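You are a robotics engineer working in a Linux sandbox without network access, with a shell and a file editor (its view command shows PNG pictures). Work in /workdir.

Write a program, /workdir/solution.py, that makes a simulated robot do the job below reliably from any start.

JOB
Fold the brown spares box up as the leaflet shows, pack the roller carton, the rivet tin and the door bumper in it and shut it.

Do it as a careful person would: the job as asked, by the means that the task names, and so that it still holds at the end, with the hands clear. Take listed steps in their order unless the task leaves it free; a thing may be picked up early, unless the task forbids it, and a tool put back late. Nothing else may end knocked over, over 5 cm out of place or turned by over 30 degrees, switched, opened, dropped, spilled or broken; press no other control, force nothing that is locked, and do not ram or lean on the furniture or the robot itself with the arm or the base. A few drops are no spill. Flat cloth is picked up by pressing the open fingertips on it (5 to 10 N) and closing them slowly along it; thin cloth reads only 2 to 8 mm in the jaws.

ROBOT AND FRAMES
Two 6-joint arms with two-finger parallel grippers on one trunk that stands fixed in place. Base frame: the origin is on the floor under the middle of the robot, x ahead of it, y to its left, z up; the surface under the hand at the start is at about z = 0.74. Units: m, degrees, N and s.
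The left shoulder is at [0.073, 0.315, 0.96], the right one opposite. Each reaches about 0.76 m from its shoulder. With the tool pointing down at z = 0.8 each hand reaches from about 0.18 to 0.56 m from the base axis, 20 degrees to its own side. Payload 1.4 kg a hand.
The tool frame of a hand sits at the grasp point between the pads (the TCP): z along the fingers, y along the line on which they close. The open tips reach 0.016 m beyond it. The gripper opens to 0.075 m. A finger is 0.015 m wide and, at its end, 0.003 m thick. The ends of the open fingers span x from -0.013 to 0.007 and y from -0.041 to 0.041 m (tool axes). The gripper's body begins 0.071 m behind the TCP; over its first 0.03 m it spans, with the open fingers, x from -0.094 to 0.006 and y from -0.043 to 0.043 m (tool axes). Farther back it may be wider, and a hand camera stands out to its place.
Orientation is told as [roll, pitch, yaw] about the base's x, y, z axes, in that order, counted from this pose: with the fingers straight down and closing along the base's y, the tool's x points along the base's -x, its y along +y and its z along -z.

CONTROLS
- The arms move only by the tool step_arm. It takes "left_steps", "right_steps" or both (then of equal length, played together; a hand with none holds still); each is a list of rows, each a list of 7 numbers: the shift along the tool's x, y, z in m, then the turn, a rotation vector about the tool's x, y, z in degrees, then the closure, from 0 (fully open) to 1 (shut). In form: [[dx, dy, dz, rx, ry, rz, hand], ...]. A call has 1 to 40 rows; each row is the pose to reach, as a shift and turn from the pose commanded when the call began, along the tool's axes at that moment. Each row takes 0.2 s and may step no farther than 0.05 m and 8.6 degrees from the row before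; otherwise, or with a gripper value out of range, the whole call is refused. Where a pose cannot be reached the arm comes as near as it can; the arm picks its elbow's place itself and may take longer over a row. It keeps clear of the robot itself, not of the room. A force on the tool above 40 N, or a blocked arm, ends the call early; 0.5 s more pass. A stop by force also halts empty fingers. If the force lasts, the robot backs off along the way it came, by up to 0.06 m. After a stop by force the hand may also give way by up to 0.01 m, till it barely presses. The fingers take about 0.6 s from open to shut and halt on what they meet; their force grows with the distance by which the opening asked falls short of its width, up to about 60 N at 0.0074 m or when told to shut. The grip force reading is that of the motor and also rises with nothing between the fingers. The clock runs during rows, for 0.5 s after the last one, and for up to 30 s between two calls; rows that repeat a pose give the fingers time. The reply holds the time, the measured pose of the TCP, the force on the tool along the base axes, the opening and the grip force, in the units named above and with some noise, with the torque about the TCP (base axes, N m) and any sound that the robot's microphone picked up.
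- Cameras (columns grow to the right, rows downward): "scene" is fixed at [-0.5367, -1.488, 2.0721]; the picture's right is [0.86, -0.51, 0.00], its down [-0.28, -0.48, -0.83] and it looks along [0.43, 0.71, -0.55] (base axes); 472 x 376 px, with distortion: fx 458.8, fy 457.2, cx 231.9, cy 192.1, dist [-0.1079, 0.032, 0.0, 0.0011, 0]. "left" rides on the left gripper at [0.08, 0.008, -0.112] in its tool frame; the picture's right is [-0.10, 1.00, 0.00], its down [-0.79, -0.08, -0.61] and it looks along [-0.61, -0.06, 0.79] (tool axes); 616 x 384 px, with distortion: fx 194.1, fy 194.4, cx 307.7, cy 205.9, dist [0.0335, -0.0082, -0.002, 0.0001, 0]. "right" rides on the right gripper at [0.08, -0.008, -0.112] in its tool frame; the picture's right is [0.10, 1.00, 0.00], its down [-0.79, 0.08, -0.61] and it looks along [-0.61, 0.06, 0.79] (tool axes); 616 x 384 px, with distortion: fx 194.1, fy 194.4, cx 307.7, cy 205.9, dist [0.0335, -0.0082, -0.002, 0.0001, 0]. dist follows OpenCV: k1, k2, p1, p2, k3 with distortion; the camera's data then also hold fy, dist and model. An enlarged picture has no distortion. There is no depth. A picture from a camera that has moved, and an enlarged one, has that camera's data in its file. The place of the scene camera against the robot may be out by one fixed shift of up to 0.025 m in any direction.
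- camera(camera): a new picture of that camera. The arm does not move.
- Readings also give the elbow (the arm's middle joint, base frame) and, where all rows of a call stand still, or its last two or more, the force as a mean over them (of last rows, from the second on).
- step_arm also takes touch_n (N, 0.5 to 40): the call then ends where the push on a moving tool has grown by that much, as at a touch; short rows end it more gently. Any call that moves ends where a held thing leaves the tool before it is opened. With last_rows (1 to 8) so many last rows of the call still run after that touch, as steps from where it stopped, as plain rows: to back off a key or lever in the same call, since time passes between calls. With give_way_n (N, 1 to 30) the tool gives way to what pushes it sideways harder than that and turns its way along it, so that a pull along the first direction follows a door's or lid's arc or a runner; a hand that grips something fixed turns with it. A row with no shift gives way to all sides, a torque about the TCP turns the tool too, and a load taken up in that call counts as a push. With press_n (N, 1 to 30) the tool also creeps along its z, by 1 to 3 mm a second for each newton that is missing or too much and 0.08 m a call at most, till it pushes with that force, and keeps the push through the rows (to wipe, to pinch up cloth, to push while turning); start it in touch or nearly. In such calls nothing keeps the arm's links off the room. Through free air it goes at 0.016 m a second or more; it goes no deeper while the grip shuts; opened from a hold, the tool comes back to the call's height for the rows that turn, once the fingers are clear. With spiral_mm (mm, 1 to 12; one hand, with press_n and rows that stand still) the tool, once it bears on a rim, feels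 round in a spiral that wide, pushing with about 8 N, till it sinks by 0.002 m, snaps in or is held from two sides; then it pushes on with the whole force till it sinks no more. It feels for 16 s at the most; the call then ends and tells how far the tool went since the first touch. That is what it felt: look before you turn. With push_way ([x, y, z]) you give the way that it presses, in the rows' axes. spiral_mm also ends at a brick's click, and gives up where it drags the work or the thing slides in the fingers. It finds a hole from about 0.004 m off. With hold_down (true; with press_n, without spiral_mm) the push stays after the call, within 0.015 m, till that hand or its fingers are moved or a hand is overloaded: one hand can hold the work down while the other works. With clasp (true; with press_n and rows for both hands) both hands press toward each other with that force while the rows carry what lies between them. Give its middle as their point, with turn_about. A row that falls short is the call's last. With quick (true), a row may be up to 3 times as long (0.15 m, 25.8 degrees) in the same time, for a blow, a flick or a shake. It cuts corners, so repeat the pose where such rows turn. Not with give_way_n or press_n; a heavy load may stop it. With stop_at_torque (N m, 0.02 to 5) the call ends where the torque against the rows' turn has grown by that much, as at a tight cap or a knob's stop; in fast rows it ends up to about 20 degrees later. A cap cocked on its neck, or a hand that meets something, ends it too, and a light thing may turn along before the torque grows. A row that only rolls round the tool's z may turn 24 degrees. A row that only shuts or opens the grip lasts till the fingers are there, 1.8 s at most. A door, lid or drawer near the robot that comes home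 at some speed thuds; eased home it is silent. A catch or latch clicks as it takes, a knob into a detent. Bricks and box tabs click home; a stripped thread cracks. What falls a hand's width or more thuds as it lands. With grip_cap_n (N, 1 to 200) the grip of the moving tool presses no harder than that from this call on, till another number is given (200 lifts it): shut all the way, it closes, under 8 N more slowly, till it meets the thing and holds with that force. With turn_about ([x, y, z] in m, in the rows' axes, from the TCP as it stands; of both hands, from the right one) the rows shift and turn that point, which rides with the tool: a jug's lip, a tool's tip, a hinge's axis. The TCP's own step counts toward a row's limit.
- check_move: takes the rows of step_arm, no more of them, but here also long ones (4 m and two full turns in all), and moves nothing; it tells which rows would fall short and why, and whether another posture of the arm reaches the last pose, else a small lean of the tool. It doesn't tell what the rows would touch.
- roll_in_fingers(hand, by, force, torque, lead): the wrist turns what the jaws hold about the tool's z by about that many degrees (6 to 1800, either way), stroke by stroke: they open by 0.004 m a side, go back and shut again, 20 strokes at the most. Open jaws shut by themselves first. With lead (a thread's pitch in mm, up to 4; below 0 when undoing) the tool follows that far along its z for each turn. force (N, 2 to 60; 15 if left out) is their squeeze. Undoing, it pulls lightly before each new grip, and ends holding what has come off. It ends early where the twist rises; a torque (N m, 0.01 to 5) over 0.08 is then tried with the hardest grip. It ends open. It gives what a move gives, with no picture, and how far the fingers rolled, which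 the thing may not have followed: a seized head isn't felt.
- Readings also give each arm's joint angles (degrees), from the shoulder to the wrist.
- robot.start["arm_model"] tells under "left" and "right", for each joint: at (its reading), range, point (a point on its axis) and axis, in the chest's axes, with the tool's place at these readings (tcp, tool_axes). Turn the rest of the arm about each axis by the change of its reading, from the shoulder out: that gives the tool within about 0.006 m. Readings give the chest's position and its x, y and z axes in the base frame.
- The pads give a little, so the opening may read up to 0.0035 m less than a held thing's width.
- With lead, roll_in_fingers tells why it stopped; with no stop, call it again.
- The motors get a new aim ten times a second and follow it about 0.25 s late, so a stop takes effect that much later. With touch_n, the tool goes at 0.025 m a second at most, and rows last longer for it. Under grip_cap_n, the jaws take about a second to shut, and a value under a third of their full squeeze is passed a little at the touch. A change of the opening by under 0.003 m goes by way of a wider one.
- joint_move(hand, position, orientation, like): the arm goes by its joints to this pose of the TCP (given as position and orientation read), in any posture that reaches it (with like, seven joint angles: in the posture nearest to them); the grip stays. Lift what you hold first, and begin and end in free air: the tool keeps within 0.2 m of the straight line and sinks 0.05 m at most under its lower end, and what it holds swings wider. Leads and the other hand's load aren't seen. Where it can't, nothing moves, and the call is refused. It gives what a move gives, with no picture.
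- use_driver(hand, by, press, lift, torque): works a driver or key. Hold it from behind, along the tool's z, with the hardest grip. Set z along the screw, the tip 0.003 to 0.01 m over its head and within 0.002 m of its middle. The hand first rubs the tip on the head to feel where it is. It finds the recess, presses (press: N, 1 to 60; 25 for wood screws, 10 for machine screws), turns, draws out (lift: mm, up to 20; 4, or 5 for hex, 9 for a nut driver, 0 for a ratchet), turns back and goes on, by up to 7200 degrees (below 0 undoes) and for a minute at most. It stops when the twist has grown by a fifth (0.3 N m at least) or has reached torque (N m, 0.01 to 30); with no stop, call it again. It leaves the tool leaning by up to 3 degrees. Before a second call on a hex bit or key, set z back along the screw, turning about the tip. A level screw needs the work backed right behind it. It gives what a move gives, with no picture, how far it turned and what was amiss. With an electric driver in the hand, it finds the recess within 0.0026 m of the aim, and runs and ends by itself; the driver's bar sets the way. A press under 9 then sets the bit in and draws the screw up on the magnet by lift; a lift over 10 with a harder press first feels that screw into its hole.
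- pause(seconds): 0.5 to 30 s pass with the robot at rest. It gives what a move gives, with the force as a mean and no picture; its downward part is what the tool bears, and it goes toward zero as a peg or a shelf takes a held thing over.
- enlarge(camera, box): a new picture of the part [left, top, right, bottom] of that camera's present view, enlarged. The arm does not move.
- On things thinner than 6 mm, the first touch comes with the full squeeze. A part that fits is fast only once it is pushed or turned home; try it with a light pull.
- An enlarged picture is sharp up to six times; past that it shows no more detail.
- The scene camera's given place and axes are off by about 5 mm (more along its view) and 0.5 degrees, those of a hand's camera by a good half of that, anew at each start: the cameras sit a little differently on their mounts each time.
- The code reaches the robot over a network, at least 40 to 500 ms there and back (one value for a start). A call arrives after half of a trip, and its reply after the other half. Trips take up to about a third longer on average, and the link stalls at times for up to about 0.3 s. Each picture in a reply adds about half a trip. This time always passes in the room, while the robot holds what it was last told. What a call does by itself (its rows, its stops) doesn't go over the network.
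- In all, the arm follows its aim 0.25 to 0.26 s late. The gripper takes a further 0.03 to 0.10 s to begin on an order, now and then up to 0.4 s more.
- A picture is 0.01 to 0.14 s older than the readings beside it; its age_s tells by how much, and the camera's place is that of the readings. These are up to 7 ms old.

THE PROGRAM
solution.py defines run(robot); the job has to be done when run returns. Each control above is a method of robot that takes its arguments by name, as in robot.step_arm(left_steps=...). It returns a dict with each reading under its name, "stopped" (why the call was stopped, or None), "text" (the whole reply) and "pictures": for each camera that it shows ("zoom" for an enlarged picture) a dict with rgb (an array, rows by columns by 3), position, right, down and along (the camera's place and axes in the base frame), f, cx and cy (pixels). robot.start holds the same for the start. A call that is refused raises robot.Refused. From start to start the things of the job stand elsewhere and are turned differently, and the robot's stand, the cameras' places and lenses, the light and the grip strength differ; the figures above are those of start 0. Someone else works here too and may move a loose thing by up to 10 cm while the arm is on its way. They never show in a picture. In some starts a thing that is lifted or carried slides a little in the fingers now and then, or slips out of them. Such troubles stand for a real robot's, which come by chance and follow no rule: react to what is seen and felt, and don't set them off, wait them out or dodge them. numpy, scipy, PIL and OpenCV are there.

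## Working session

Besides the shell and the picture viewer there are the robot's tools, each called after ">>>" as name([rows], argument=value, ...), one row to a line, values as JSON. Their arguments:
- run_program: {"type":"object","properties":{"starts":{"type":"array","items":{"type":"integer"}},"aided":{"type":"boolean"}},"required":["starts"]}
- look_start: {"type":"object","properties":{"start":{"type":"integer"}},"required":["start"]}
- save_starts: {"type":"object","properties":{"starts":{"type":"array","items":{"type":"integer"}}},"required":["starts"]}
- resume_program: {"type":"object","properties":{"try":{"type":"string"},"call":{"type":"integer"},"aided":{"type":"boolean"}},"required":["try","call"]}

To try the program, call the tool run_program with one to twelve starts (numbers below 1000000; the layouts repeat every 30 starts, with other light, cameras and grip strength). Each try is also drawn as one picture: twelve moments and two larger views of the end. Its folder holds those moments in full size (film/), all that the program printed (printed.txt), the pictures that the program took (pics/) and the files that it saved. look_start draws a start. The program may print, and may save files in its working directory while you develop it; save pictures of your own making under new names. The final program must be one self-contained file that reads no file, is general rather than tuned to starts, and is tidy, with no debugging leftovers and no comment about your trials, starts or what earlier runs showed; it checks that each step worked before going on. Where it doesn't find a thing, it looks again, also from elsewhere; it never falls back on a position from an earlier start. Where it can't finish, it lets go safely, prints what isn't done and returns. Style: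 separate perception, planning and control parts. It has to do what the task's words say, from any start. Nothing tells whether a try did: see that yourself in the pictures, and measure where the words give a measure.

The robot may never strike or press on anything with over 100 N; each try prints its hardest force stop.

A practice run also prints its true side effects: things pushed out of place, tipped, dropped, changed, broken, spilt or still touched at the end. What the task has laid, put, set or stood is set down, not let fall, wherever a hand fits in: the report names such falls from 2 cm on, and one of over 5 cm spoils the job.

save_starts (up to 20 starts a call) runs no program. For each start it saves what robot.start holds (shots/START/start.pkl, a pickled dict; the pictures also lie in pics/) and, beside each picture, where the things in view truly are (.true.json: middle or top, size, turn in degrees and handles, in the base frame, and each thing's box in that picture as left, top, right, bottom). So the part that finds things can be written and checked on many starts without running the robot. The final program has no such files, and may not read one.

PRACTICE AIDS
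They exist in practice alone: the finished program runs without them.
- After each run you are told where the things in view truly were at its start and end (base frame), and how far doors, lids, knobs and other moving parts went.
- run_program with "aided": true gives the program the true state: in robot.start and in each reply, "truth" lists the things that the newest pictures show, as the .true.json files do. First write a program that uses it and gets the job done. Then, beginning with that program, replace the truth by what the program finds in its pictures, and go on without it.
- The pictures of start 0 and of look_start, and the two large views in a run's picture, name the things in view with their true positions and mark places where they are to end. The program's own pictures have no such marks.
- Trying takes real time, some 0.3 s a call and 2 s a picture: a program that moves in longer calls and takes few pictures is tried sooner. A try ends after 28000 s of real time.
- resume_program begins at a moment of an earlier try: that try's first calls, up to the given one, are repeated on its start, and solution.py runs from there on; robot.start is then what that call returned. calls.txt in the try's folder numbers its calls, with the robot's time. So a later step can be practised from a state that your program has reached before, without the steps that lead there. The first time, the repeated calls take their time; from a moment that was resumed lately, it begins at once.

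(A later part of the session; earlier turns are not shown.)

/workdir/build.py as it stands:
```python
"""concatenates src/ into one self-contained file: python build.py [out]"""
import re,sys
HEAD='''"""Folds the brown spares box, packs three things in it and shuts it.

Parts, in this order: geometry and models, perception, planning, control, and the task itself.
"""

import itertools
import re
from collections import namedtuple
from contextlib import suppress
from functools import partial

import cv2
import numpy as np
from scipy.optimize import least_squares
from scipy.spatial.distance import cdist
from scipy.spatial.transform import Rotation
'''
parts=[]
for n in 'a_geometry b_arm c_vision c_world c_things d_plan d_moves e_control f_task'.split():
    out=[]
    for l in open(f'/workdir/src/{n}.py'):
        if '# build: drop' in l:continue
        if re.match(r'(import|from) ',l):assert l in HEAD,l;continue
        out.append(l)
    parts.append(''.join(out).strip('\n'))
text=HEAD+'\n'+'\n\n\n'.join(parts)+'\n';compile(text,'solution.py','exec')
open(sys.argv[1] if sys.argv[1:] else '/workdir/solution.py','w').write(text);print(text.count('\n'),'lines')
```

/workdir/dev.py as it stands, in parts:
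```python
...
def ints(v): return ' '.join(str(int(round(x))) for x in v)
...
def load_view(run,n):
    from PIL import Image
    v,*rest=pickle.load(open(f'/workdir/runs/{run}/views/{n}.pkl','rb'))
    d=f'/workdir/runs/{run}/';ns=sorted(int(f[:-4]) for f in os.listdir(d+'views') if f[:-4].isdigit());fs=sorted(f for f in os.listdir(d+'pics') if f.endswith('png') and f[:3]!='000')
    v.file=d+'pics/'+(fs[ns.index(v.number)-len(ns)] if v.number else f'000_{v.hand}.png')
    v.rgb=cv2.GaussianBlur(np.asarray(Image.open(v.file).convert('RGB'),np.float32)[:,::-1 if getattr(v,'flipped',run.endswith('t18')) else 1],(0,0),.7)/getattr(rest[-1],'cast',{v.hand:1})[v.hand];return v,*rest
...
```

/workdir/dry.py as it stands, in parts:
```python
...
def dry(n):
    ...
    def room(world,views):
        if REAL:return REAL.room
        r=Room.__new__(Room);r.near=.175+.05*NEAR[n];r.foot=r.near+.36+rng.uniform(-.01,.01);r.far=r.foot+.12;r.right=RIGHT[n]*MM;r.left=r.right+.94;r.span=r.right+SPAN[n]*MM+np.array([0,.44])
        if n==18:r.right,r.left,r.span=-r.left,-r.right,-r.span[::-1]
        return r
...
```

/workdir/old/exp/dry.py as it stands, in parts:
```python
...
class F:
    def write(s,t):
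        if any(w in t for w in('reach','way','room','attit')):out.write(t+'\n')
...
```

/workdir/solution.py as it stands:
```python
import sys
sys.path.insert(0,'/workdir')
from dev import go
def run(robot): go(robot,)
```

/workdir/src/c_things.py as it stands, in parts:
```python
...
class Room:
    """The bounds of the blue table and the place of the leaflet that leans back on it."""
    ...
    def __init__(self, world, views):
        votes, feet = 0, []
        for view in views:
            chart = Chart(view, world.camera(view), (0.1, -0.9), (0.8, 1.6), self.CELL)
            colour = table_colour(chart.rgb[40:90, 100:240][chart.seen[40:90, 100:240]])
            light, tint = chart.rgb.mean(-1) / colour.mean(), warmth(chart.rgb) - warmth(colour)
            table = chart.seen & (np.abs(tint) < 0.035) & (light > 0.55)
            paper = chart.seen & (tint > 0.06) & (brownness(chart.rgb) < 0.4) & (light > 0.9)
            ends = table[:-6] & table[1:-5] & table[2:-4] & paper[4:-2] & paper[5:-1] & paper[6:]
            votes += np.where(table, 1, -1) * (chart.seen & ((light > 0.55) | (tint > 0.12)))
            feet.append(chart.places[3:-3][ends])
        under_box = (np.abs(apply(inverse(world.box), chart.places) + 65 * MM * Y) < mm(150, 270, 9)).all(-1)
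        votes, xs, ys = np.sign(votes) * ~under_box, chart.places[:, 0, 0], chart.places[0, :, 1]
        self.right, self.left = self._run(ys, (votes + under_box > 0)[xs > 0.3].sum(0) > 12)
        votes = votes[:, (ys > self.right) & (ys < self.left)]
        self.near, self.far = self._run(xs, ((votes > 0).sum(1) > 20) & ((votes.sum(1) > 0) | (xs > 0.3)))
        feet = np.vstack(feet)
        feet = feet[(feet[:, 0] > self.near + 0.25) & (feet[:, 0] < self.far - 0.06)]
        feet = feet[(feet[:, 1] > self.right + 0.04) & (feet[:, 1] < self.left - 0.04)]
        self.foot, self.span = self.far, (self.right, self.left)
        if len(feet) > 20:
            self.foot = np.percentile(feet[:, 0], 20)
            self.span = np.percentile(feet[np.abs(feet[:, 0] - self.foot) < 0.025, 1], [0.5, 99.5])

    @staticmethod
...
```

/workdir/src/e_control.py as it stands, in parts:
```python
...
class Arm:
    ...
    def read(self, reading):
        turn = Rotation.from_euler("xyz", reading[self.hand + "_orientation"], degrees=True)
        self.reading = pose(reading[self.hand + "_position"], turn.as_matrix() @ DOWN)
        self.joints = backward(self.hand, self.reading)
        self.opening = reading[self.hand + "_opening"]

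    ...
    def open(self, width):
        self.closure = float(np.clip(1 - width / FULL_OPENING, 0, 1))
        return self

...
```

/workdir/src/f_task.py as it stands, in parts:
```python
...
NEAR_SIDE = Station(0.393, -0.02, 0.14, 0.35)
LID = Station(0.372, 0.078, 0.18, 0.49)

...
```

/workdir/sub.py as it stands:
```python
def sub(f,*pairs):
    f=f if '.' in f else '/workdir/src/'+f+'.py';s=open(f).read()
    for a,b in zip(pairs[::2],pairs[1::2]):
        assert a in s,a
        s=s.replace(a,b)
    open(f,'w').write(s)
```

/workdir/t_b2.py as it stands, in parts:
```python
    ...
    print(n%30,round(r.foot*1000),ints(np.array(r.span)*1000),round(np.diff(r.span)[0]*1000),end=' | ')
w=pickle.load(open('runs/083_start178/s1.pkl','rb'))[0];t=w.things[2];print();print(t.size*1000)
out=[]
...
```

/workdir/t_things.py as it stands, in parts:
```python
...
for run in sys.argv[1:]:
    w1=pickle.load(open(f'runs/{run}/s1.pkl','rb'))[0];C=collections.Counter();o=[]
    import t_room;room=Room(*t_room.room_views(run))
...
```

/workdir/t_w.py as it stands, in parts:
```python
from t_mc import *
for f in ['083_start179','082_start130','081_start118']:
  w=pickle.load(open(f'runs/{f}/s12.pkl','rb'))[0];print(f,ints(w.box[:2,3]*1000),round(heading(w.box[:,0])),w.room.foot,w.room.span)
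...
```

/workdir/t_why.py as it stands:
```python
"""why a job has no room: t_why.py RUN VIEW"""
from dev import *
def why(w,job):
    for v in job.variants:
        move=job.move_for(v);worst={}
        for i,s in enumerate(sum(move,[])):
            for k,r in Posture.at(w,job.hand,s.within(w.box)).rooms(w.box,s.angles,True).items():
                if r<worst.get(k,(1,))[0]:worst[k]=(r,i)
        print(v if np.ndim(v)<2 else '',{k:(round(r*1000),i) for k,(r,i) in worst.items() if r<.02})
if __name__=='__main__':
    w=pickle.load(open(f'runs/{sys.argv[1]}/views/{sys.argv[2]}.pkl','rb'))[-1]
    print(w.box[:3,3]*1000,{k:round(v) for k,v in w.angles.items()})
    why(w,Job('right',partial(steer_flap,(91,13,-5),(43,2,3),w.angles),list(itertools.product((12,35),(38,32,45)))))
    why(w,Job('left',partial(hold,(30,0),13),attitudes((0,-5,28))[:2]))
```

View /workdir/pics/m.png

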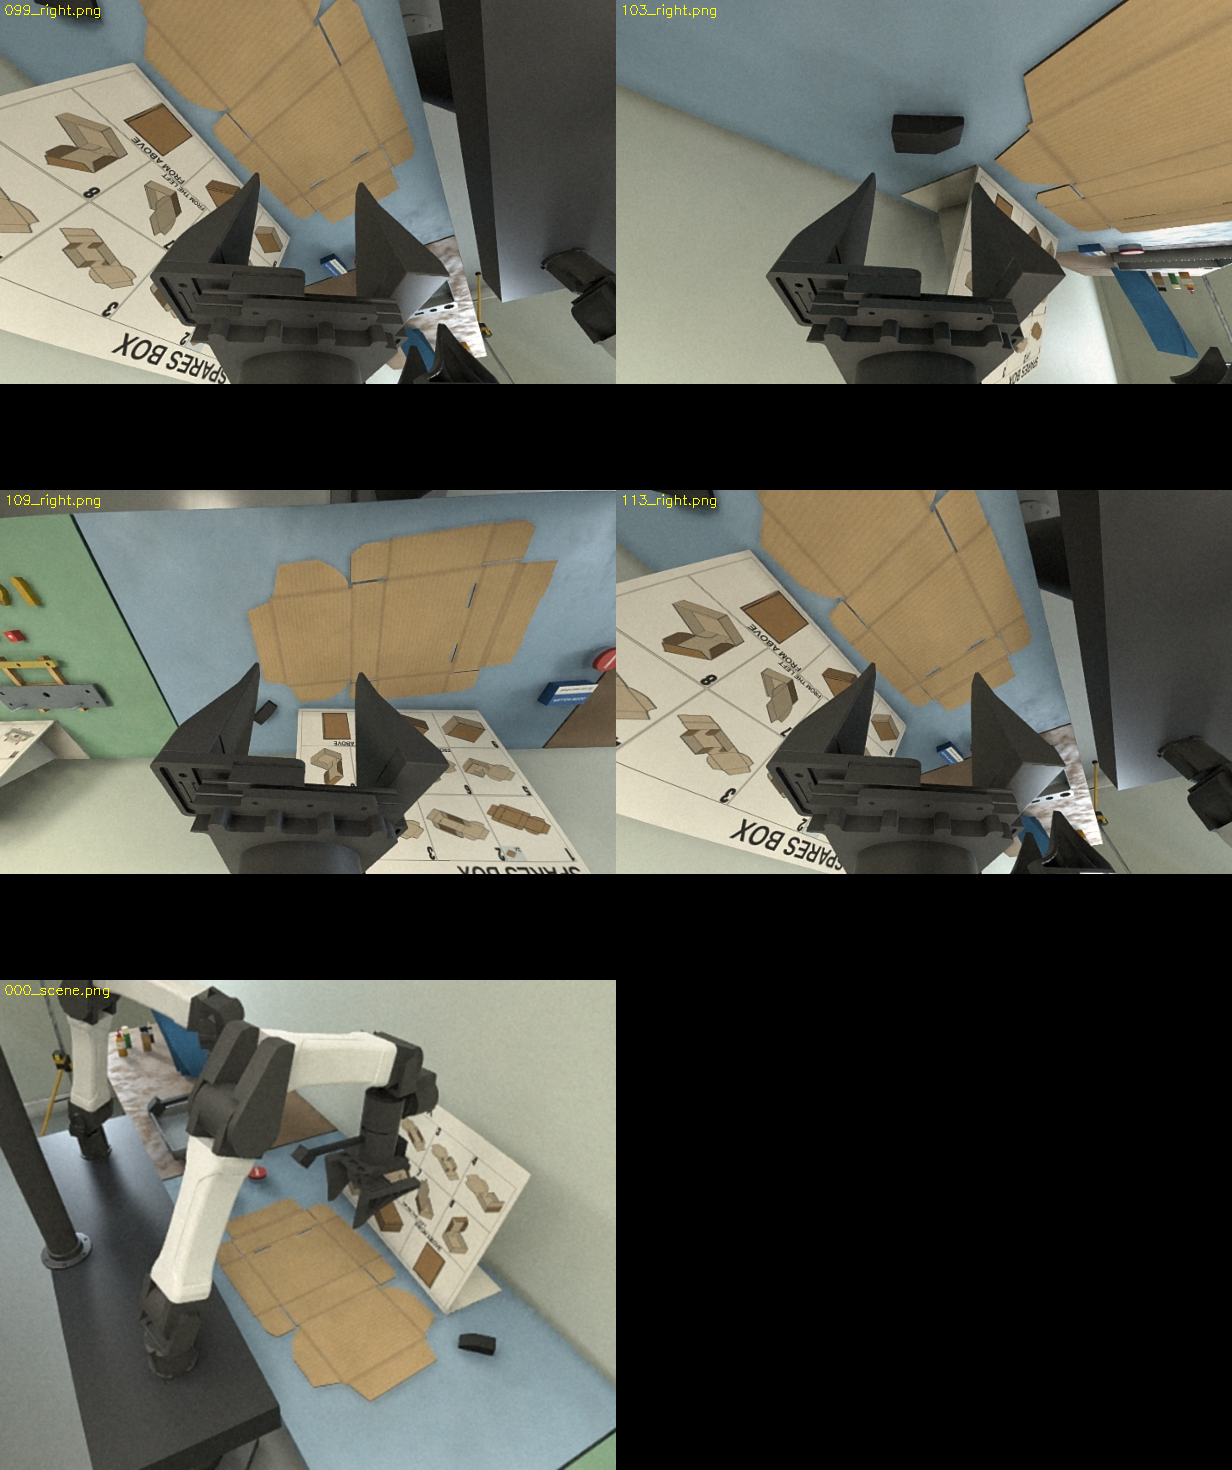

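```bash
cd /workdir && cat > t_feet.py <<'E'
from t_mc import *
import os,dev,c_things
img=np.full((8*110,1300,3),255,np.uint8);allf={}
runs=['083_start178','081_start118','083_start179','083_start158','082_start122','082_start130','079_start77','082_start123']
for k,run in enumerate(runs):
    w=pickle.load(open(f'runs/{run}/s1.pkl','rb'))[0]
    fs=os.listdir(f'runs/{run}/views');ns=sorted(int(f[:-4]) for f in fs if f[:-4].isdigit())[:6]
    views=[dev.load_view(run,n)[0] for n in ns];feet=[]
    for v in views:v.rgb/=w.cast[v.hand]
    vs=np.vstack
    class N:
        def __getattr__(s,a):return getattr(np,a)
        def vstack(s,a):feet[:]=a;return vs(a)
    c_things.np=N();r=Room(w,views);c_things.np=np;allf[run]=feet
    print(run,round(r.foot*1000),ints(np.array(r.span)*1000),[len(f) for f in feet])
    for j,f in enumerate(feet):
        for p in f:
            d=(p[0]-r.foot)*1000
            if abs(d-20)<50:cv2.circle(img,(int(700+p[1]*1200),int(k*110+35+d+j*.7)),1,[(255,0,0),(0,0,255),(255,150,0),(0,150,255),(0,160,0),(0,0,0)][j],-1)
    cv2.putText(img,run,(0,k*110+15),0,.45,(0,0,0))
cv2.imwrite('pics/m.png',img);pickle.dump(allf,open('feet.pkl','wb'))
E
python t_feet.py
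```

```text
083_start178 520 -450 35 [100, 145, 94, 124, 157, 126]
081_start118 520 -399 35 [148, 139, 110, 123, 154, 151]
083_start179 525 -314 155 [127, 126, 81, 139, 106, 145]
083_start158 635 -400 20 [90, 78, 110, 100, 79, 89]
082_start122 615 -502 -48 [47, 70, 99, 99, 40, 81]
082_start130 535 -165 305 [110, 108, 152, 133, 122, 85]
079_start77 590 -446 21 [91, 46, 72, 94, 96, 106]
082_start123 580 -290 170 [121, 89, 136, 106, 121, 64]
```

View /workdir/pics/m.png

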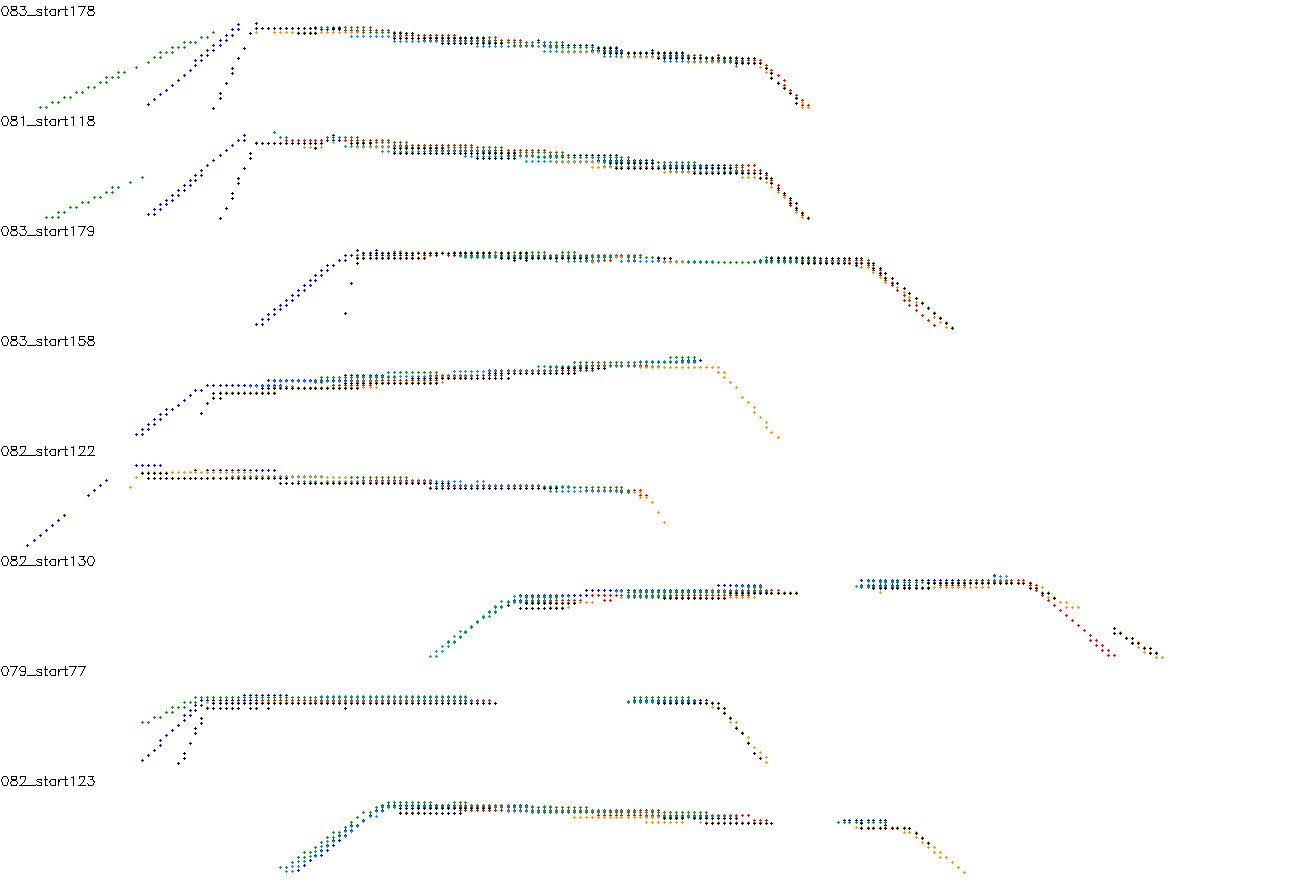

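```bash
cd /workdir && python - <<'E'
from sub import sub
sub('c_things','''            self.span = np.percentile(feet[np.abs(feet[:, 0] - self.foot) < 0.025, 1], [0.5, 99.5])
''','''            off_line = np.abs(feet[:, 0] - np.polyval(siegelslopes(feet[:, 0], feet[:, 1]), feet[:, 1]))
            self.span = np.percentile(feet[off_line < np.median(off_line) + 5 * MM, 1], [1, 99]) + mm(-14, 14)
''')
s=open('src/c_things.py').read().split('\n');s.insert(1,'from scipy.stats import siegelslopes');open('src/c_things.py','w').write('\n'.join(s))
sub('f_task','LID = Station(0.372, 0.078, 0.18, 0.49)','LID = Station(0.372, 0.078, 0.16, 0.49)')
E
head -5 src/c_things.py; python t_feet.py; sed -i 's/        if REAL:return REAL.room/        if REAL:REAL.room.span=np.array([max(REAL.room.span[0],REAL.room.span[1]-.44),REAL.room.span[1]]);return REAL.room/' dry.py; (python dry.py 29 10 12 -r & python dry.py 28 26 23 -r; wait)
```

```text
from c_world import *  # build: drop
from scipy.stats import siegelslopes


class Room:
083_start178 520 -388 64 [100, 145, 94, 124, 157, 126]
081_start118 520 -380 65 [148, 139, 110, 123, 154, 151]
083_start179 525 -299 157 [127, 126, 81, 139, 106, 145]
083_start158 635 -419 14 [90, 78, 110, 100, 79, 89]
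082_start122 615 -479 -36 [47, 70, 99, 99, 40, 81]
082_start130 535 -175 289 [110, 108, 152, 133, 122, 85]
079_start77 590 -433 22 [91, 46, 72, 94, 96, 106]
082_start123 580 -284 184 [121, 89, 136, 106, 121, 64]
29 cpu 50 s 544 calls 211 pics 110 {'sliding the box': 4} {' tin aside:plat l': 7, ' the side+:plat l': 2}
28 cpu 53 s 554 calls 212 pics 112 {'sliding the box': 4} {' the side+:plat l': 4}
10 cpu 41 s 523 calls 204 pics 108 {'sliding the box': 4} {' the side+:plat l': 4, ' the wing-:plat r': 12}
26 cpu 45 s 547 calls 208 pics 110 {'sliding the box': 4} {' the side+:plat l': 5}
12 cpu 49 s 546 calls 209 pics 110 {'sliding the box': 4} {' the side+:plat l': 8, 'ng the lid:joint l': 13}
23 cpu 49 s 537 calls 208 pics 110 {'sliding the box': 4} {' the side+:plat l': 5, ' the side-:plat r': 13, ' the wing-:plat r': 9}
```

```bash
cd /workdir && grep -h "robot's body" runs/079_start68/log.txt | cut -c1-100; python build.py && python -c "import ast;ast.parse(open('solution.py').read())" && python -c "import solution" && head -32 solution.py && cp solution.py old/solution_084.py && cp -r src old/src_084
```

```text
!! lifting the edge of the side-: a move was cut short (left hand out of reach, approached as far asTraceback (most recent call last):
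  File "/workdir/build.py", line 25, in <module>
    if re.match(r'(import|from) ',l):assert l in HEAD,l;continue
                                            ^^^^^^^^^
AssertionError: from scipy.stats import siegelslopes
```

>>> run_program(starts=[209,148,138,131,132,133,134,135,136,137,139,143])

```text
start 209: the program ran to its end; ended at 930 s after 340 calls; force stops 0; side effects: none; picture: runs/084_start209/film.png
truly, at the start (base frame, m): brown spares box middle [0.364, -0.069, 0.741], turned 173.0 degrees; roller carton middle [0.438, 0.257, 0.751], turned 17.0 degrees; brown spares box inside top [0.364, -0.07, 0.743], turned 173.0 degrees; rivet tin middle [0.244, 0.129, 0.75], turned -16.0 degrees; door bumper middle [0.317, -0.451, 0.75], turned 31.0 degrees; brown spares box inner wall middle [0.385, 0.093, 0.741], turned to -0.0 degrees (shut 90.0, open 0.0); brown spares box wall top middle [0.381, 0.064, 0.741], turned to -0.0 degrees (shut 90.0, open 0.0); brown spares box lid middle [0.339, -0.268, 0.741], turned to 0.0 degrees (shut 90.0, open 0.0); brown spares box back wall middle [0.351, -0.171, 0.741], turned to -0.0 degrees (shut 90.0, open 0.0); brown spares box front wall middle [0.378, 0.034, 0.741], turned to -0.0 degrees (shut 90.0, open 0.0); brown spares box right front ear middle [0.26, 0.048, 0.741], turned to -0.0 degrees (shut 90.0, open 0.0); brown spares box right lid wing middle [0.232, -0.258, 0.741], turned to 0.0 degrees (shut 90.0, open 0.0); brown spares box right back ear middle [0.234, -0.155, 0.741], turned to 0.0 degrees (shut 90.0, open 0.0); brown spares box left lid wing middle [0.445, -0.285, 0.741], turned to 0.0 degrees (shut 90.0, open 0.0); brown spares box lid flap middle [0.327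, -0.361, 0.741], turned to 0.0 degrees (shut 90.0, open 0.0); brown spares box left back ear middle [0.469, -0.185, 0.741], turned to 0.0 degrees (shut 90.0, open 0.0)
truly, at the end (base frame, m): brown spares box wall top middle [0.372, 0.139, 0.795], turned to 82.1 degrees (shut 90.0, open 0.0); brown spares box front wall middle [0.372, 0.142, 0.768], turned to 89.6 degrees (shut 90.0, open 0.0); brown spares box inner wall middle [0.372, 0.135, 0.769], turned to 98.2 degrees (shut 90.0, open 0.0); brown spares box lid flap middle [0.371, 0.131, 0.766], turned to 84.1 degrees (shut 90.0, open 0.0); brown spares box lid middle [0.369, 0.059, 0.791], turned to 94.5 degrees (shut 90.0, open 0.0); brown spares box right side middle [0.278, 0.068, 0.768], turned to 89.7 degrees (shut 90.0, open 0.0); brown spares box right lid wing middle [0.282, 0.063, 0.771], turned to 88.1 degrees (shut 90.0, open 0.0); brown spares box left side middle [0.461, 0.063, 0.768], turned to 89.7 degrees (shut 90.0, open 0.0); leaflet middle [0.599, -0.101, 0.885], turned -93.0 degrees; brown spares box back wall middle [0.368, -0.012, 0.768], turned to 88.2 degrees (shut 90.0, open 0.0); grey care caddy middle [0.355, 0.591, 0.756], turned -90.0 degrees
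truly, parts that move: brown spares box inner wall turns from 90 (shut) to 0 (open) degrees: -0 at the start, -0 to 102.9 on the way, 98.2 at the end; brown spares box wall top turns from 90 (shut) to 0 (open) degrees: -0 at the start, -0 to 97.1 on the way, 82.1 at the end; brown spares box lid turns from 90 (shut) to 0 (open) degrees: 0 at the start, -7.4 to 94.5 on the way, 94.5 at the end; brown spares box back wall turns from 90 (shut) to 0 (open) degrees: -0 at the start, -0.7 to 90.5 on the way, 88.2 at the end; brown spares box front wall turns from 90 (shut) to 0 (open) degrees: -0 at the start, -0.3 to 94.8 on the way, 89.6 at the end; brown spares box right front ear turns from 90 (shut) to 0 (open) degrees: -0 at the start, -6 to 134.6 on the way, 89.6 at the end; brown spares box right lid wing turns from 90 (shut) to 0 (open) degrees: 0 at the start, 0 to 146.9 on the way, 88.1 at the end; brown spares box right back ear turns from 90 (shut) to 0 (open) degrees: 0 at the start, -6 to 151 on the way, 89.9 at the end
finished 902.1 front=90/-1 top=95/-1 inner=95/-1 back=94/-1 lid=91/-1 flap=86/-1 side+=87/-1 front ear+=84/-1 back ear+=85/-1 wing+=87/-1 side-=87/-1 front ear-=84/-1 back ear-=86/-1 wing-=84/-1

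start 148: the program ran to its end; ended at 219 s after 100 calls; force stops 0; side effects: none; picture: runs/084_start148/film.png
truly, at the start (base frame, m): brown spares box middle [0.36, -0.114, 0.741], turned -176.0 degrees; roller carton middle [0.285, 0.165, 0.751], turned -125.0 degrees; brown spares box inside top [0.36, -0.116, 0.743], turned -176.0 degrees; rivet tin middle [0.395, 0.184, 0.75], turned 75.0 degrees; door bumper middle [0.532, -0.436, 0.75], turned -45.0 degrees; brown spares box lid middle [0.376, -0.315, 0.741], turned to 0.0 degrees (shut 90.0, open 0.0); brown spares box back wall middle [0.368, -0.217, 0.741], turned to -0.0 degrees (shut 90.0, open 0.0); brown spares box right front ear middle [0.235, -0.021, 0.741], turned to -0.0 degrees (shut 90.0, open 0.0); brown spares box inner wall middle [0.348, 0.048, 0.741], turned to -0.0 degrees (shut 90.0, open 0.0); brown spares box wall top middle [0.35, 0.018, 0.741], turned to -0.0 degrees (shut 90.0, open 0.0); brown spares box right lid wing middle [0.269, -0.327, 0.741], turned to 0.0 degrees (shut 90.0, open 0.0); brown spares box front wall middle [0.352, -0.012, 0.741], turned to -0.0 degrees (shut 90.0, open 0.0); brown spares box left lid wing middle [0.483, -0.31, 0.741], turned to 0.0 degrees (shut 90.0, open 0.0); brown spares box right back ear middle [0.25, -0.226, 0.741], turned to 0.0 degrees (shut 90.0, open 0.0); brown spares box lid flap middle [0.383, -0.408, 0.741], turned to 0.0 degrees (shut 90.0, open 0.0); brown spares box left back ear middle [0.486, -0.208, 0.741], turned to 0.0 degrees (shut 90.0, open 0.0)
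truly, at the end (base frame, m): brown spares box middle [0.36, -0.114, 0.741], turned -176.0 degrees; roller carton middle [0.502, 0.222, 0.751], turned -88.0 degrees; brown spares box inside top [0.36, -0.116, 0.743], turned -176.0 degrees; rivet tin middle [0.426, 0.245, 0.75], turned -177.0 degrees; door bumper middle [0.596, -0.464, 0.75], turned -45.0 degrees; brown spares box lid middle [0.376, -0.315, 0.741], turned to 0.0 degrees (shut 90.0, open 0.0); brown spares box right lid wing middle [0.269, -0.327, 0.741], turned to 0.0 degrees (shut 90.0, open 0.0); brown spares box back wall middle [0.368, -0.217, 0.741], turned to -0.0 degrees (shut 90.0, open 0.0); brown spares box right back ear middle [0.25, -0.226, 0.741], turned to 0.0 degrees (shut 90.0, open 0.0); brown spares box lid flap middle [0.383, -0.408, 0.741], turned to 0.0 degrees (shut 90.0, open 0.0); brown spares box left lid wing middle [0.483, -0.31, 0.741], turned to 0.0 degrees (shut 90.0, open 0.0); brown spares box left back ear middle [0.486, -0.208, 0.741], turned to 0.0 degrees (shut 90.0, open 0.0); brown spares box right side middle [0.242, -0.124, 0.741], turned to 0.0 degrees (shut 90.0, open 0.0); grey care caddy middle [0.355, 0.491, 0.756], turned -90.0 degrees; leaflet middle [0.605, -0.15, 0.885], turned -93.0 degrees; brown spares box left side middle [0.478, -0.105, 0.741], turned to 0.0 degrees (shut 90.0, open 0.0)
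truly, parts that move: brown spares box lid turns from 90 (shut) to 0 (open) degrees: 0 at the start, 0 to 0 on the way, 0 at the end; brown spares box back wall turns from 90 (shut) to 0 (open) degrees: -0 at the start, -0 to -0 on the way, -0 at the end; brown spares box right front ear turns from 90 (shut) to 0 (open) degrees: -0 at the start, -0 to -0 on the way, -0 at the end; brown spares box inner wall turns from 90 (shut) to 0 (open) degrees: -0 at the start, -0 to -0 on the way, -0 at the end; brown spares box wall top turns from 90 (shut) to 0 (open) degrees: -0 at the start, -0 to -0 on the way, -0 at the end; brown spares box right lid wing turns from 90 (shut) to 0 (open) degrees: 0 at the start, 0 to 0 on the way, 0 at the end; brown spares box front wall turns from 90 (shut) to 0 (open) degrees: -0 at the start, -0 to -0 on the way, -0 at the end; brown spares box left lid wing turns from 90 (shut) to 0 (open) degrees: 0 at the start, 0 to 0 on the way, 0 at the end
moving the door bumper aside: the grip missed
moving the door bumper aside: no hand can take it
moving the door bumper aside: no hand can take it
STOPPED at 1 clear room for folding moving the door bumper aside

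start 138: the program ran to its end; ended at 909 s after 343 calls; force stops 0; side effects: none; picture: runs/084_start138/film.png
truly, at the start (base frame, m): brown spares box middle [0.423, -0.131, 0.741], turned -22.0 degrees; roller carton middle [0.364, 0.248, 0.751], turned -15.0 degrees; brown spares box inside top [0.424, -0.129, 0.743], turned -22.0 degrees; rivet tin middle [0.495, 0.287, 0.75], turned -4.0 degrees; door bumper middle [0.376, -0.396, 0.75], turned -160.0 degrees; brown spares box left lid wing middle [0.401, 0.099, 0.741], turned to 0.0 degrees (shut 90.0, open 0.0); brown spares box left back ear middle [0.353, 0.009, 0.741], turned to 0.0 degrees (shut 90.0, open 0.0); brown spares box left side middle [0.314, -0.086, 0.741], turned to -0.0 degrees (shut 90.0, open 0.0); brown spares box left front ear middle [0.275, -0.181, 0.741], turned to -0.0 degrees (shut 90.0, open 0.0); brown spares box front wall middle [0.384, -0.227, 0.741], turned to -0.0 degrees (shut 90.0, open 0.0); brown spares box lid middle [0.499, 0.055, 0.741], turned to 0.0 degrees (shut 90.0, open 0.0); brown spares box wall top middle [0.373, -0.254, 0.741], turned to -0.0 degrees (shut 90.0, open 0.0); brown spares box back wall middle [0.462, -0.035, 0.741], turned to -0.0 degrees (shut 90.0, open 0.0); brown spares box inner wall middle [0.362, -0.281, 0.741], turned to -0.0 degrees (shut 90.0, open 0.0); brown spares box lid flap middle [0.535, 0.142, 0.741], turned to 0.0 degrees (shut 90.0, open 0.0); brown spares box right side middle [0.533, -0.176, 0.741], turned to -0.0 degrees (shut 90.0, open 0.0)
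truly, at the end (base frame, m): brown spares box middle [0.374, -0.094, 0.741], turned 1.0 degrees; roller carton middle [0.335, -0.113, 0.754], turned 179.0 degrees; brown spares box inside top [0.374, -0.092, 0.743], turned 1.0 degrees; rivet tin middle [0.41, -0.445, 0.75], turned -41.0 degrees; door bumper middle [0.376, -0.396, 0.75], turned -160.0 degrees; brown spares box lid flap middle [0.371, 0.132, 0.886], turned to 61.8 degrees (shut 90.0, open 0.0); brown spares box wall top middle [0.375, -0.167, 0.795], turned to 79.8 degrees (shut 90.0, open 0.0); brown spares box front wall middle [0.375, -0.17, 0.768], turned to 89.5 degrees (shut 90.0, open 0.0); brown spares box inner wall middle [0.375, -0.163, 0.77], turned to 99.3 degrees (shut 90.0, open 0.0); brown spares box left lid wing middle [0.284, 0.069, 0.837], turned to 87.0 degrees (shut 90.0, open 0.0); brown spares box lid middle [0.372, 0.08, 0.819], turned to 0.2 degrees (shut 90.0, open 0.0); brown spares box left side middle [0.282, -0.095, 0.768], turned to 88.7 degrees (shut 90.0, open 0.0); brown spares box right lid wing middle [0.46, 0.072, 0.837], turned to 86.8 degrees (shut 90.0, open 0.0); brown spares box right side middle [0.466, -0.092, 0.768], turned to 88.7 degrees (shut 90.0, open 0.0); brown spares box left back ear middle [0.311, -0.02, 0.769], turned to 88.3 degrees (shut 90.0, open 0.0); brown spares box right back ear middle [0.436, -0.018, 0.769], turned to 87.3 degrees (shut 90.0, open 0.0)
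truly, parts that move: brown spares box left lid wing turns from 90 (shut) to 0 (open) degrees: 0 at the start, 0 to 148.9 on the way, 87 at the end; brown spares box left back ear turns from 90 (shut) to 0 (open) degrees: 0 at the start, -2.7 to 151.5 on the way, 88.3 at the end; brown spares box left side turns from 90 (shut) to 0 (open) degrees: -0 at the start, -0 to 135.8 on the way, 88.7 at the end; brown spares box left front ear turns from 90 (shut) to 0 (open) degrees: -0 at the start, -2.7 to 134.4 on the way, 89.6 at the end; brown spares box front wall turns from 90 (shut) to 0 (open) degrees: -0 at the start, -0.2 to 94.5 on the way, 89.5 at the end; brown spares box lid turns from 90 (shut) to 0 (open) degrees: 0 at the start, -1.4 to 11 on the way, 0.2 at the end; brown spares box wall top turns from 90 (shut) to 0 (open) degrees: -0 at the start, -0 to 96.5 on the way, 79.8 at the end; brown spares box back wall turns from 90 (shut) to 0 (open) degrees: -0 at the start, -0.8 to 68.6 on the way, 38.5 at the end
packing the roller carton: the grip missed
STOPPED at 14 pack the roller carton packing the roller carton

start 131: the program ran to its end; ended at 929 s after 345 calls; force stops 0; side effects: none; picture: runs/084_start131/film.png
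truly, at the start (base frame, m): brown spares box middle [0.459, -0.175, 0.741], turned 164.0 degrees; roller carton middle [0.417, 0.108, 0.751], turned 34.0 degrees; brown spares box inside top [0.459, -0.176, 0.743], turned 164.0 degrees; rivet tin middle [0.569, 0.088, 0.75], turned 14.0 degrees; door bumper middle [0.535, -0.565, 0.75], turned 92.0 degrees; brown spares box right back ear middle [0.318, -0.241, 0.741], turned to 0.0 degrees (shut 90.0, open 0.0); brown spares box back wall middle [0.431, -0.274, 0.741], turned to -0.0 degrees (shut 90.0, open 0.0); brown spares box right lid wing middle [0.301, -0.342, 0.741], turned to 0.0 degrees (shut 90.0, open 0.0); brown spares box right side middle [0.346, -0.143, 0.741], turned to 0.0 degrees (shut 90.0, open 0.0); brown spares box lid middle [0.405, -0.368, 0.741], turned to 0.0 degrees (shut 90.0, open 0.0); grey care caddy middle [0.455, 0.491, 0.756], turned -90.0 degrees; brown spares box left back ear middle [0.545, -0.306, 0.741], turned to 0.0 degrees (shut 90.0, open 0.0); brown spares box right front ear middle [0.374, -0.044, 0.741], turned to -0.0 degrees (shut 90.0, open 0.0); brown spares box lid flap middle [0.379, -0.458, 0.741], turned to 0.0 degrees (shut 90.0, open 0.0); brown spares box left lid wing middle [0.507, -0.401, 0.741], turned to 0.0 degrees (shut 90.0, open 0.0); brown spares box front wall middle [0.488, -0.075, 0.741], turned to -0.0 degrees (shut 90.0, open 0.0)
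truly, at the end (base frame, m): brown spares box wall top middle [0.373, 0.149, 0.795], turned to 80.8 degrees (shut 90.0, open 0.0); brown spares box front wall middle [0.373, 0.152, 0.768], turned to 89.5 degrees (shut 90.0, open 0.0); brown spares box inner wall middle [0.373, 0.145, 0.769], turned to 98.3 degrees (shut 90.0, open 0.0); brown spares box lid flap middle [0.373, 0.141, 0.766], turned to 85.7 degrees (shut 90.0, open 0.0); brown spares box lid middle [0.374, 0.069, 0.791], turned to 94.2 degrees (shut 90.0, open 0.0); brown spares box right side middle [0.282, 0.075, 0.768], turned to 89.7 degrees (shut 90.0, open 0.0); brown spares box right lid wing middle [0.286, 0.071, 0.771], turned to 88.1 degrees (shut 90.0, open 0.0); brown spares box left side middle [0.465, 0.076, 0.768], turned to 89.7 degrees (shut 90.0, open 0.0); grey care caddy middle [0.455, 0.491, 0.756], turned -90.0 degrees; brown spares box back wall middle [0.374, -0.002, 0.768], turned to 88.5 degrees (shut 90.0, open 0.0); leaflet middle [0.7, -0.155, 0.885], turned -90.0 degrees
truly, parts that move: brown spares box right back ear turns from 90 (shut) to 0 (open) degrees: 0 at the start, -2.4 to 151.1 on the way, 90.7 at the end; brown spares box back wall turns from 90 (shut) to 0 (open) degrees: -0 at the start, -1.4 to 90.5 on the way, 88.5 at the end; brown spares box right lid wing turns from 90 (shut) to 0 (open) degrees: 0 at the start, 0 to 146.7 on the way, 88.1 at the end; brown spares box right side turns from 90 (shut) to 0 (open) degrees: 0 at the start, 0 to 135.6 on the way, 89.7 at the end; brown spares box lid turns from 90 (shut) to 0 (open) degrees: 0 at the start, -0.1 to 94.2 on the way, 94.2 at the end; brown spares box left back ear turns from 90 (shut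) to 0 (open) degrees: 0 at the start, -3.7 to 148.6 on the way, 90.7 at the end; brown spares box right front ear turns from 90 (shut) to 0 (open) degrees: -0 at the start, -2.4 to 134.4 on the way, 89.6 at the end; brown spares box lid flap turns from 90 (shut) to 0 (open) degrees: 0 at the start, -0.8 to 109.5 on the way, 85.7 at the end
finished 903.7 front=90/-1 top=80/-1 inner=94/-1 back=100/-1 lid=84/-1 flap=87/-1 side+=88/-1 front ear+=84/-1 back ear+=85/-1 wing+=86/-1 side-=88/-1 front ear-=85/-1 back ear-=87/-1 wing-=83/-1

start 132: the program ran to its end; ended at 998 s after 345 calls; force stops 0; side effects: none; picture: runs/084_start132/film.png
truly, at the start (base frame, m): brown spares box middle [0.361, -0.073, 0.741], turned 170.0 degrees; roller carton middle [0.36, 0.181, 0.751], turned 108.0 degrees; brown spares box inside top [0.36, -0.075, 0.743], turned 170.0 degrees; rivet tin middle [0.487, 0.273, 0.75], turned -133.0 degrees; door bumper middle [0.521, -0.501, 0.75], turned 173.0 degrees; brown spares box right front ear middle [0.263, 0.049, 0.741], turned to -0.0 degrees (shut 90.0, open 0.0); brown spares box back wall middle [0.342, -0.175, 0.741], turned to -0.0 degrees (shut 90.0, open 0.0); brown spares box right side middle [0.244, -0.052, 0.741], turned to 0.0 degrees (shut 90.0, open 0.0); brown spares box lid middle [0.325, -0.271, 0.741], turned to 0.0 degrees (shut 90.0, open 0.0); brown spares box left back ear middle [0.458, -0.195, 0.741], turned to 0.0 degrees (shut 90.0, open 0.0); brown spares box front wall middle [0.379, 0.029, 0.741], turned to -0.0 degrees (shut 90.0, open 0.0); brown spares box wall top middle [0.385, 0.058, 0.741], turned to -0.0 degrees (shut 90.0, open 0.0); brown spares box right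 back ear middle [0.226, -0.153, 0.741], turned to 0.0 degrees (shut 90.0, open 0.0); brown spares box left lid wing middle [0.429, -0.293, 0.741], turned to 0.0 degrees (shut 90.0, open 0.0); brown spares box inner wall middle [0.39, 0.087, 0.741], turned to -0.0 degrees (shut 90.0, open 0.0); brown spares box left side middle [0.477, -0.094, 0.741], turned to 0.0 degrees (shut 90.0, open 0.0)
truly, at the end (base frame, m): brown spares box wall top middle [0.361, 0.153, 0.795], turned to 81.8 degrees (shut 90.0, open 0.0); brown spares box front wall middle [0.361, 0.156, 0.768], turned to 89.6 degrees (shut 90.0, open 0.0); brown spares box inner wall middle [0.361, 0.149, 0.769], turned to 98.4 degrees (shut 90.0, open 0.0); brown spares box lid flap middle [0.361, 0.145, 0.766], turned to 83.6 degrees (shut 90.0, open 0.0); brown spares box lid middle [0.364, 0.072, 0.791], turned to 94.9 degrees (shut 90.0, open 0.0); brown spares box right side middle [0.272, 0.076, 0.768], turned to 89.7 degrees (shut 90.0, open 0.0); brown spares box right lid wing middle [0.276, 0.072, 0.771], turned to 88.1 degrees (shut 90.0, open 0.0); brown spares box left side middle [0.455, 0.082, 0.768], turned to 89.7 degrees (shut 90.0, open 0.0); leaflet middle [0.616, -0.132, 0.885], turned -90.0 degrees; brown spares box back wall middle [0.366, 0.002, 0.768], turned to 87.8 degrees (shut 90.0, open 0.0); grey care caddy middle [0.355, 0.541, 0.756], turned -90.0 degrees
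truly, parts that move: brown spares box right front ear turns from 90 (shut) to 0 (open) degrees: -0 at the start, -3.7 to 134.6 on the way, 89.6 at the end; brown spares box back wall turns from 90 (shut) to 0 (open) degrees: -0 at the start, -1.5 to 90.5 on the way, 87.8 at the end; brown spares box right side turns from 90 (shut) to 0 (open) degrees: 0 at the start, 0 to 136.4 on the way, 89.7 at the end; brown spares box lid turns from 90 (shut) to 0 (open) degrees: 0 at the start, -1.4 to 94.9 on the way, 94.9 at the end; brown spares box left back ear turns from 90 (shut) to 0 (open) degrees: 0 at the start, -5.6 to 151.3 on the way, 89.8 at the end; brown spares box front wall turns from 90 (shut) to 0 (open) degrees: -0 at the start, -0.2 to 95 on the way, 89.6 at the end; brown spares box wall top turns from 90 (shut) to 0 (open) degrees: -0 at the start, -0 to 97.8 on the way, 81.8 at the end; brown spares box right back ear turns from 90 (shut) to 0 (open) degrees: 0 at the start, -3.6 to 151.3 on the way, 89.8 at the end
   resumed after stopped in row 24 (left hand): the held thing left the tool; the commanded pose is now the measured one
finished 975.7 front=89/-1 top=72/-1 inner=103/-1 back=97/-1 lid=86/-1 flap=83/-1 side+=88/-1 front ear+=84/-1 back ear+=86/-1 wing+=86/-1 side-=88/-1 front ear-=83/-1 back ear-=87/-1 wing-=83/-1

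start 133: the program ran to its end; ended at 1075 s after 331 calls; force stops 0; side effects: none; picture: runs/084_start133/film.png
truly, at the start (base frame, m): brown spares box middle [0.374, -0.031, 0.741], turned 161.0 degrees; roller carton middle [0.361, 0.262, 0.751], turned -31.0 degrees; brown spares box inside top [0.373, -0.033, 0.743], turned 161.0 degrees; rivet tin middle [0.457, 0.249, 0.75], turned -120.0 degrees; door bumper middle [0.388, -0.428, 0.75], turned 64.0 degrees; brown spares box right front ear middle [0.295, 0.104, 0.741], turned to -0.0 degrees (shut 90.0, open 0.0); brown spares box front wall middle [0.407, 0.066, 0.741], turned to -0.0 degrees (shut 90.0, open 0.0); brown spares box wall top middle [0.417, 0.095, 0.741], turned to -0.0 degrees (shut 90.0, open 0.0); brown spares box inner wall middle [0.427, 0.122, 0.741], turned to -0.0 degrees (shut 90.0, open 0.0); brown spares box right side middle [0.262, 0.007, 0.741], turned to -0.0 degrees (shut 90.0, open 0.0); brown spares box right back ear middle [0.229, -0.09, 0.741], turned to 0.0 degrees (shut 90.0, open 0.0); brown spares box back wall middle [0.34, -0.129, 0.741], turned to -0.0 degrees (shut 90.0, open 0.0); brown spares box right lid wing middle [0.206, -0.19, 0.741], turned to 0.0 degrees (shut 90.0, open 0.0); brown spares box lid middle [0.309, -0.222, 0.741], turned to -0.0 degrees (shut 90.0, open 0.0); brown spares box left front ear middle [0.519, 0.027, 0.741], turned to -0.0 degrees (shut 90.0, open 0.0); brown spares box left side middle [0.486, -0.07, 0.741], turned to -0.0 degrees (shut 90.0, open 0.0)
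truly, at the end (base frame, m): brown spares box wall top middle [0.37, 0.148, 0.795], turned to 82.8 degrees (shut 90.0, open 0.0); brown spares box front wall middle [0.37, 0.151, 0.768], turned to 89.6 degrees (shut 90.0, open 0.0); brown spares box inner wall middle [0.37, 0.144, 0.769], turned to 97.4 degrees (shut 90.0, open 0.0); brown spares box lid flap middle [0.37, 0.14, 0.766], turned to 83.7 degrees (shut 90.0, open 0.0); brown spares box lid middle [0.37, 0.067, 0.791], turned to 94.8 degrees (shut 90.0, open 0.0); brown spares box right side middle [0.279, 0.074, 0.768], turned to 89.7 degrees (shut 90.0, open 0.0); brown spares box right lid wing middle [0.283, 0.07, 0.771], turned to 88.1 degrees (shut 90.0, open 0.0); brown spares box left side middle [0.462, 0.074, 0.768], turned to 89.7 degrees (shut 90.0, open 0.0); brown spares box back wall middle [0.37, -0.004, 0.768], turned to 87.8 degrees (shut 90.0, open 0.0); leaflet middle [0.654, -0.077, 0.885], turned -90.0 degrees; grey care caddy middle [0.405, 0.591, 0.756], turned -90.0 degrees
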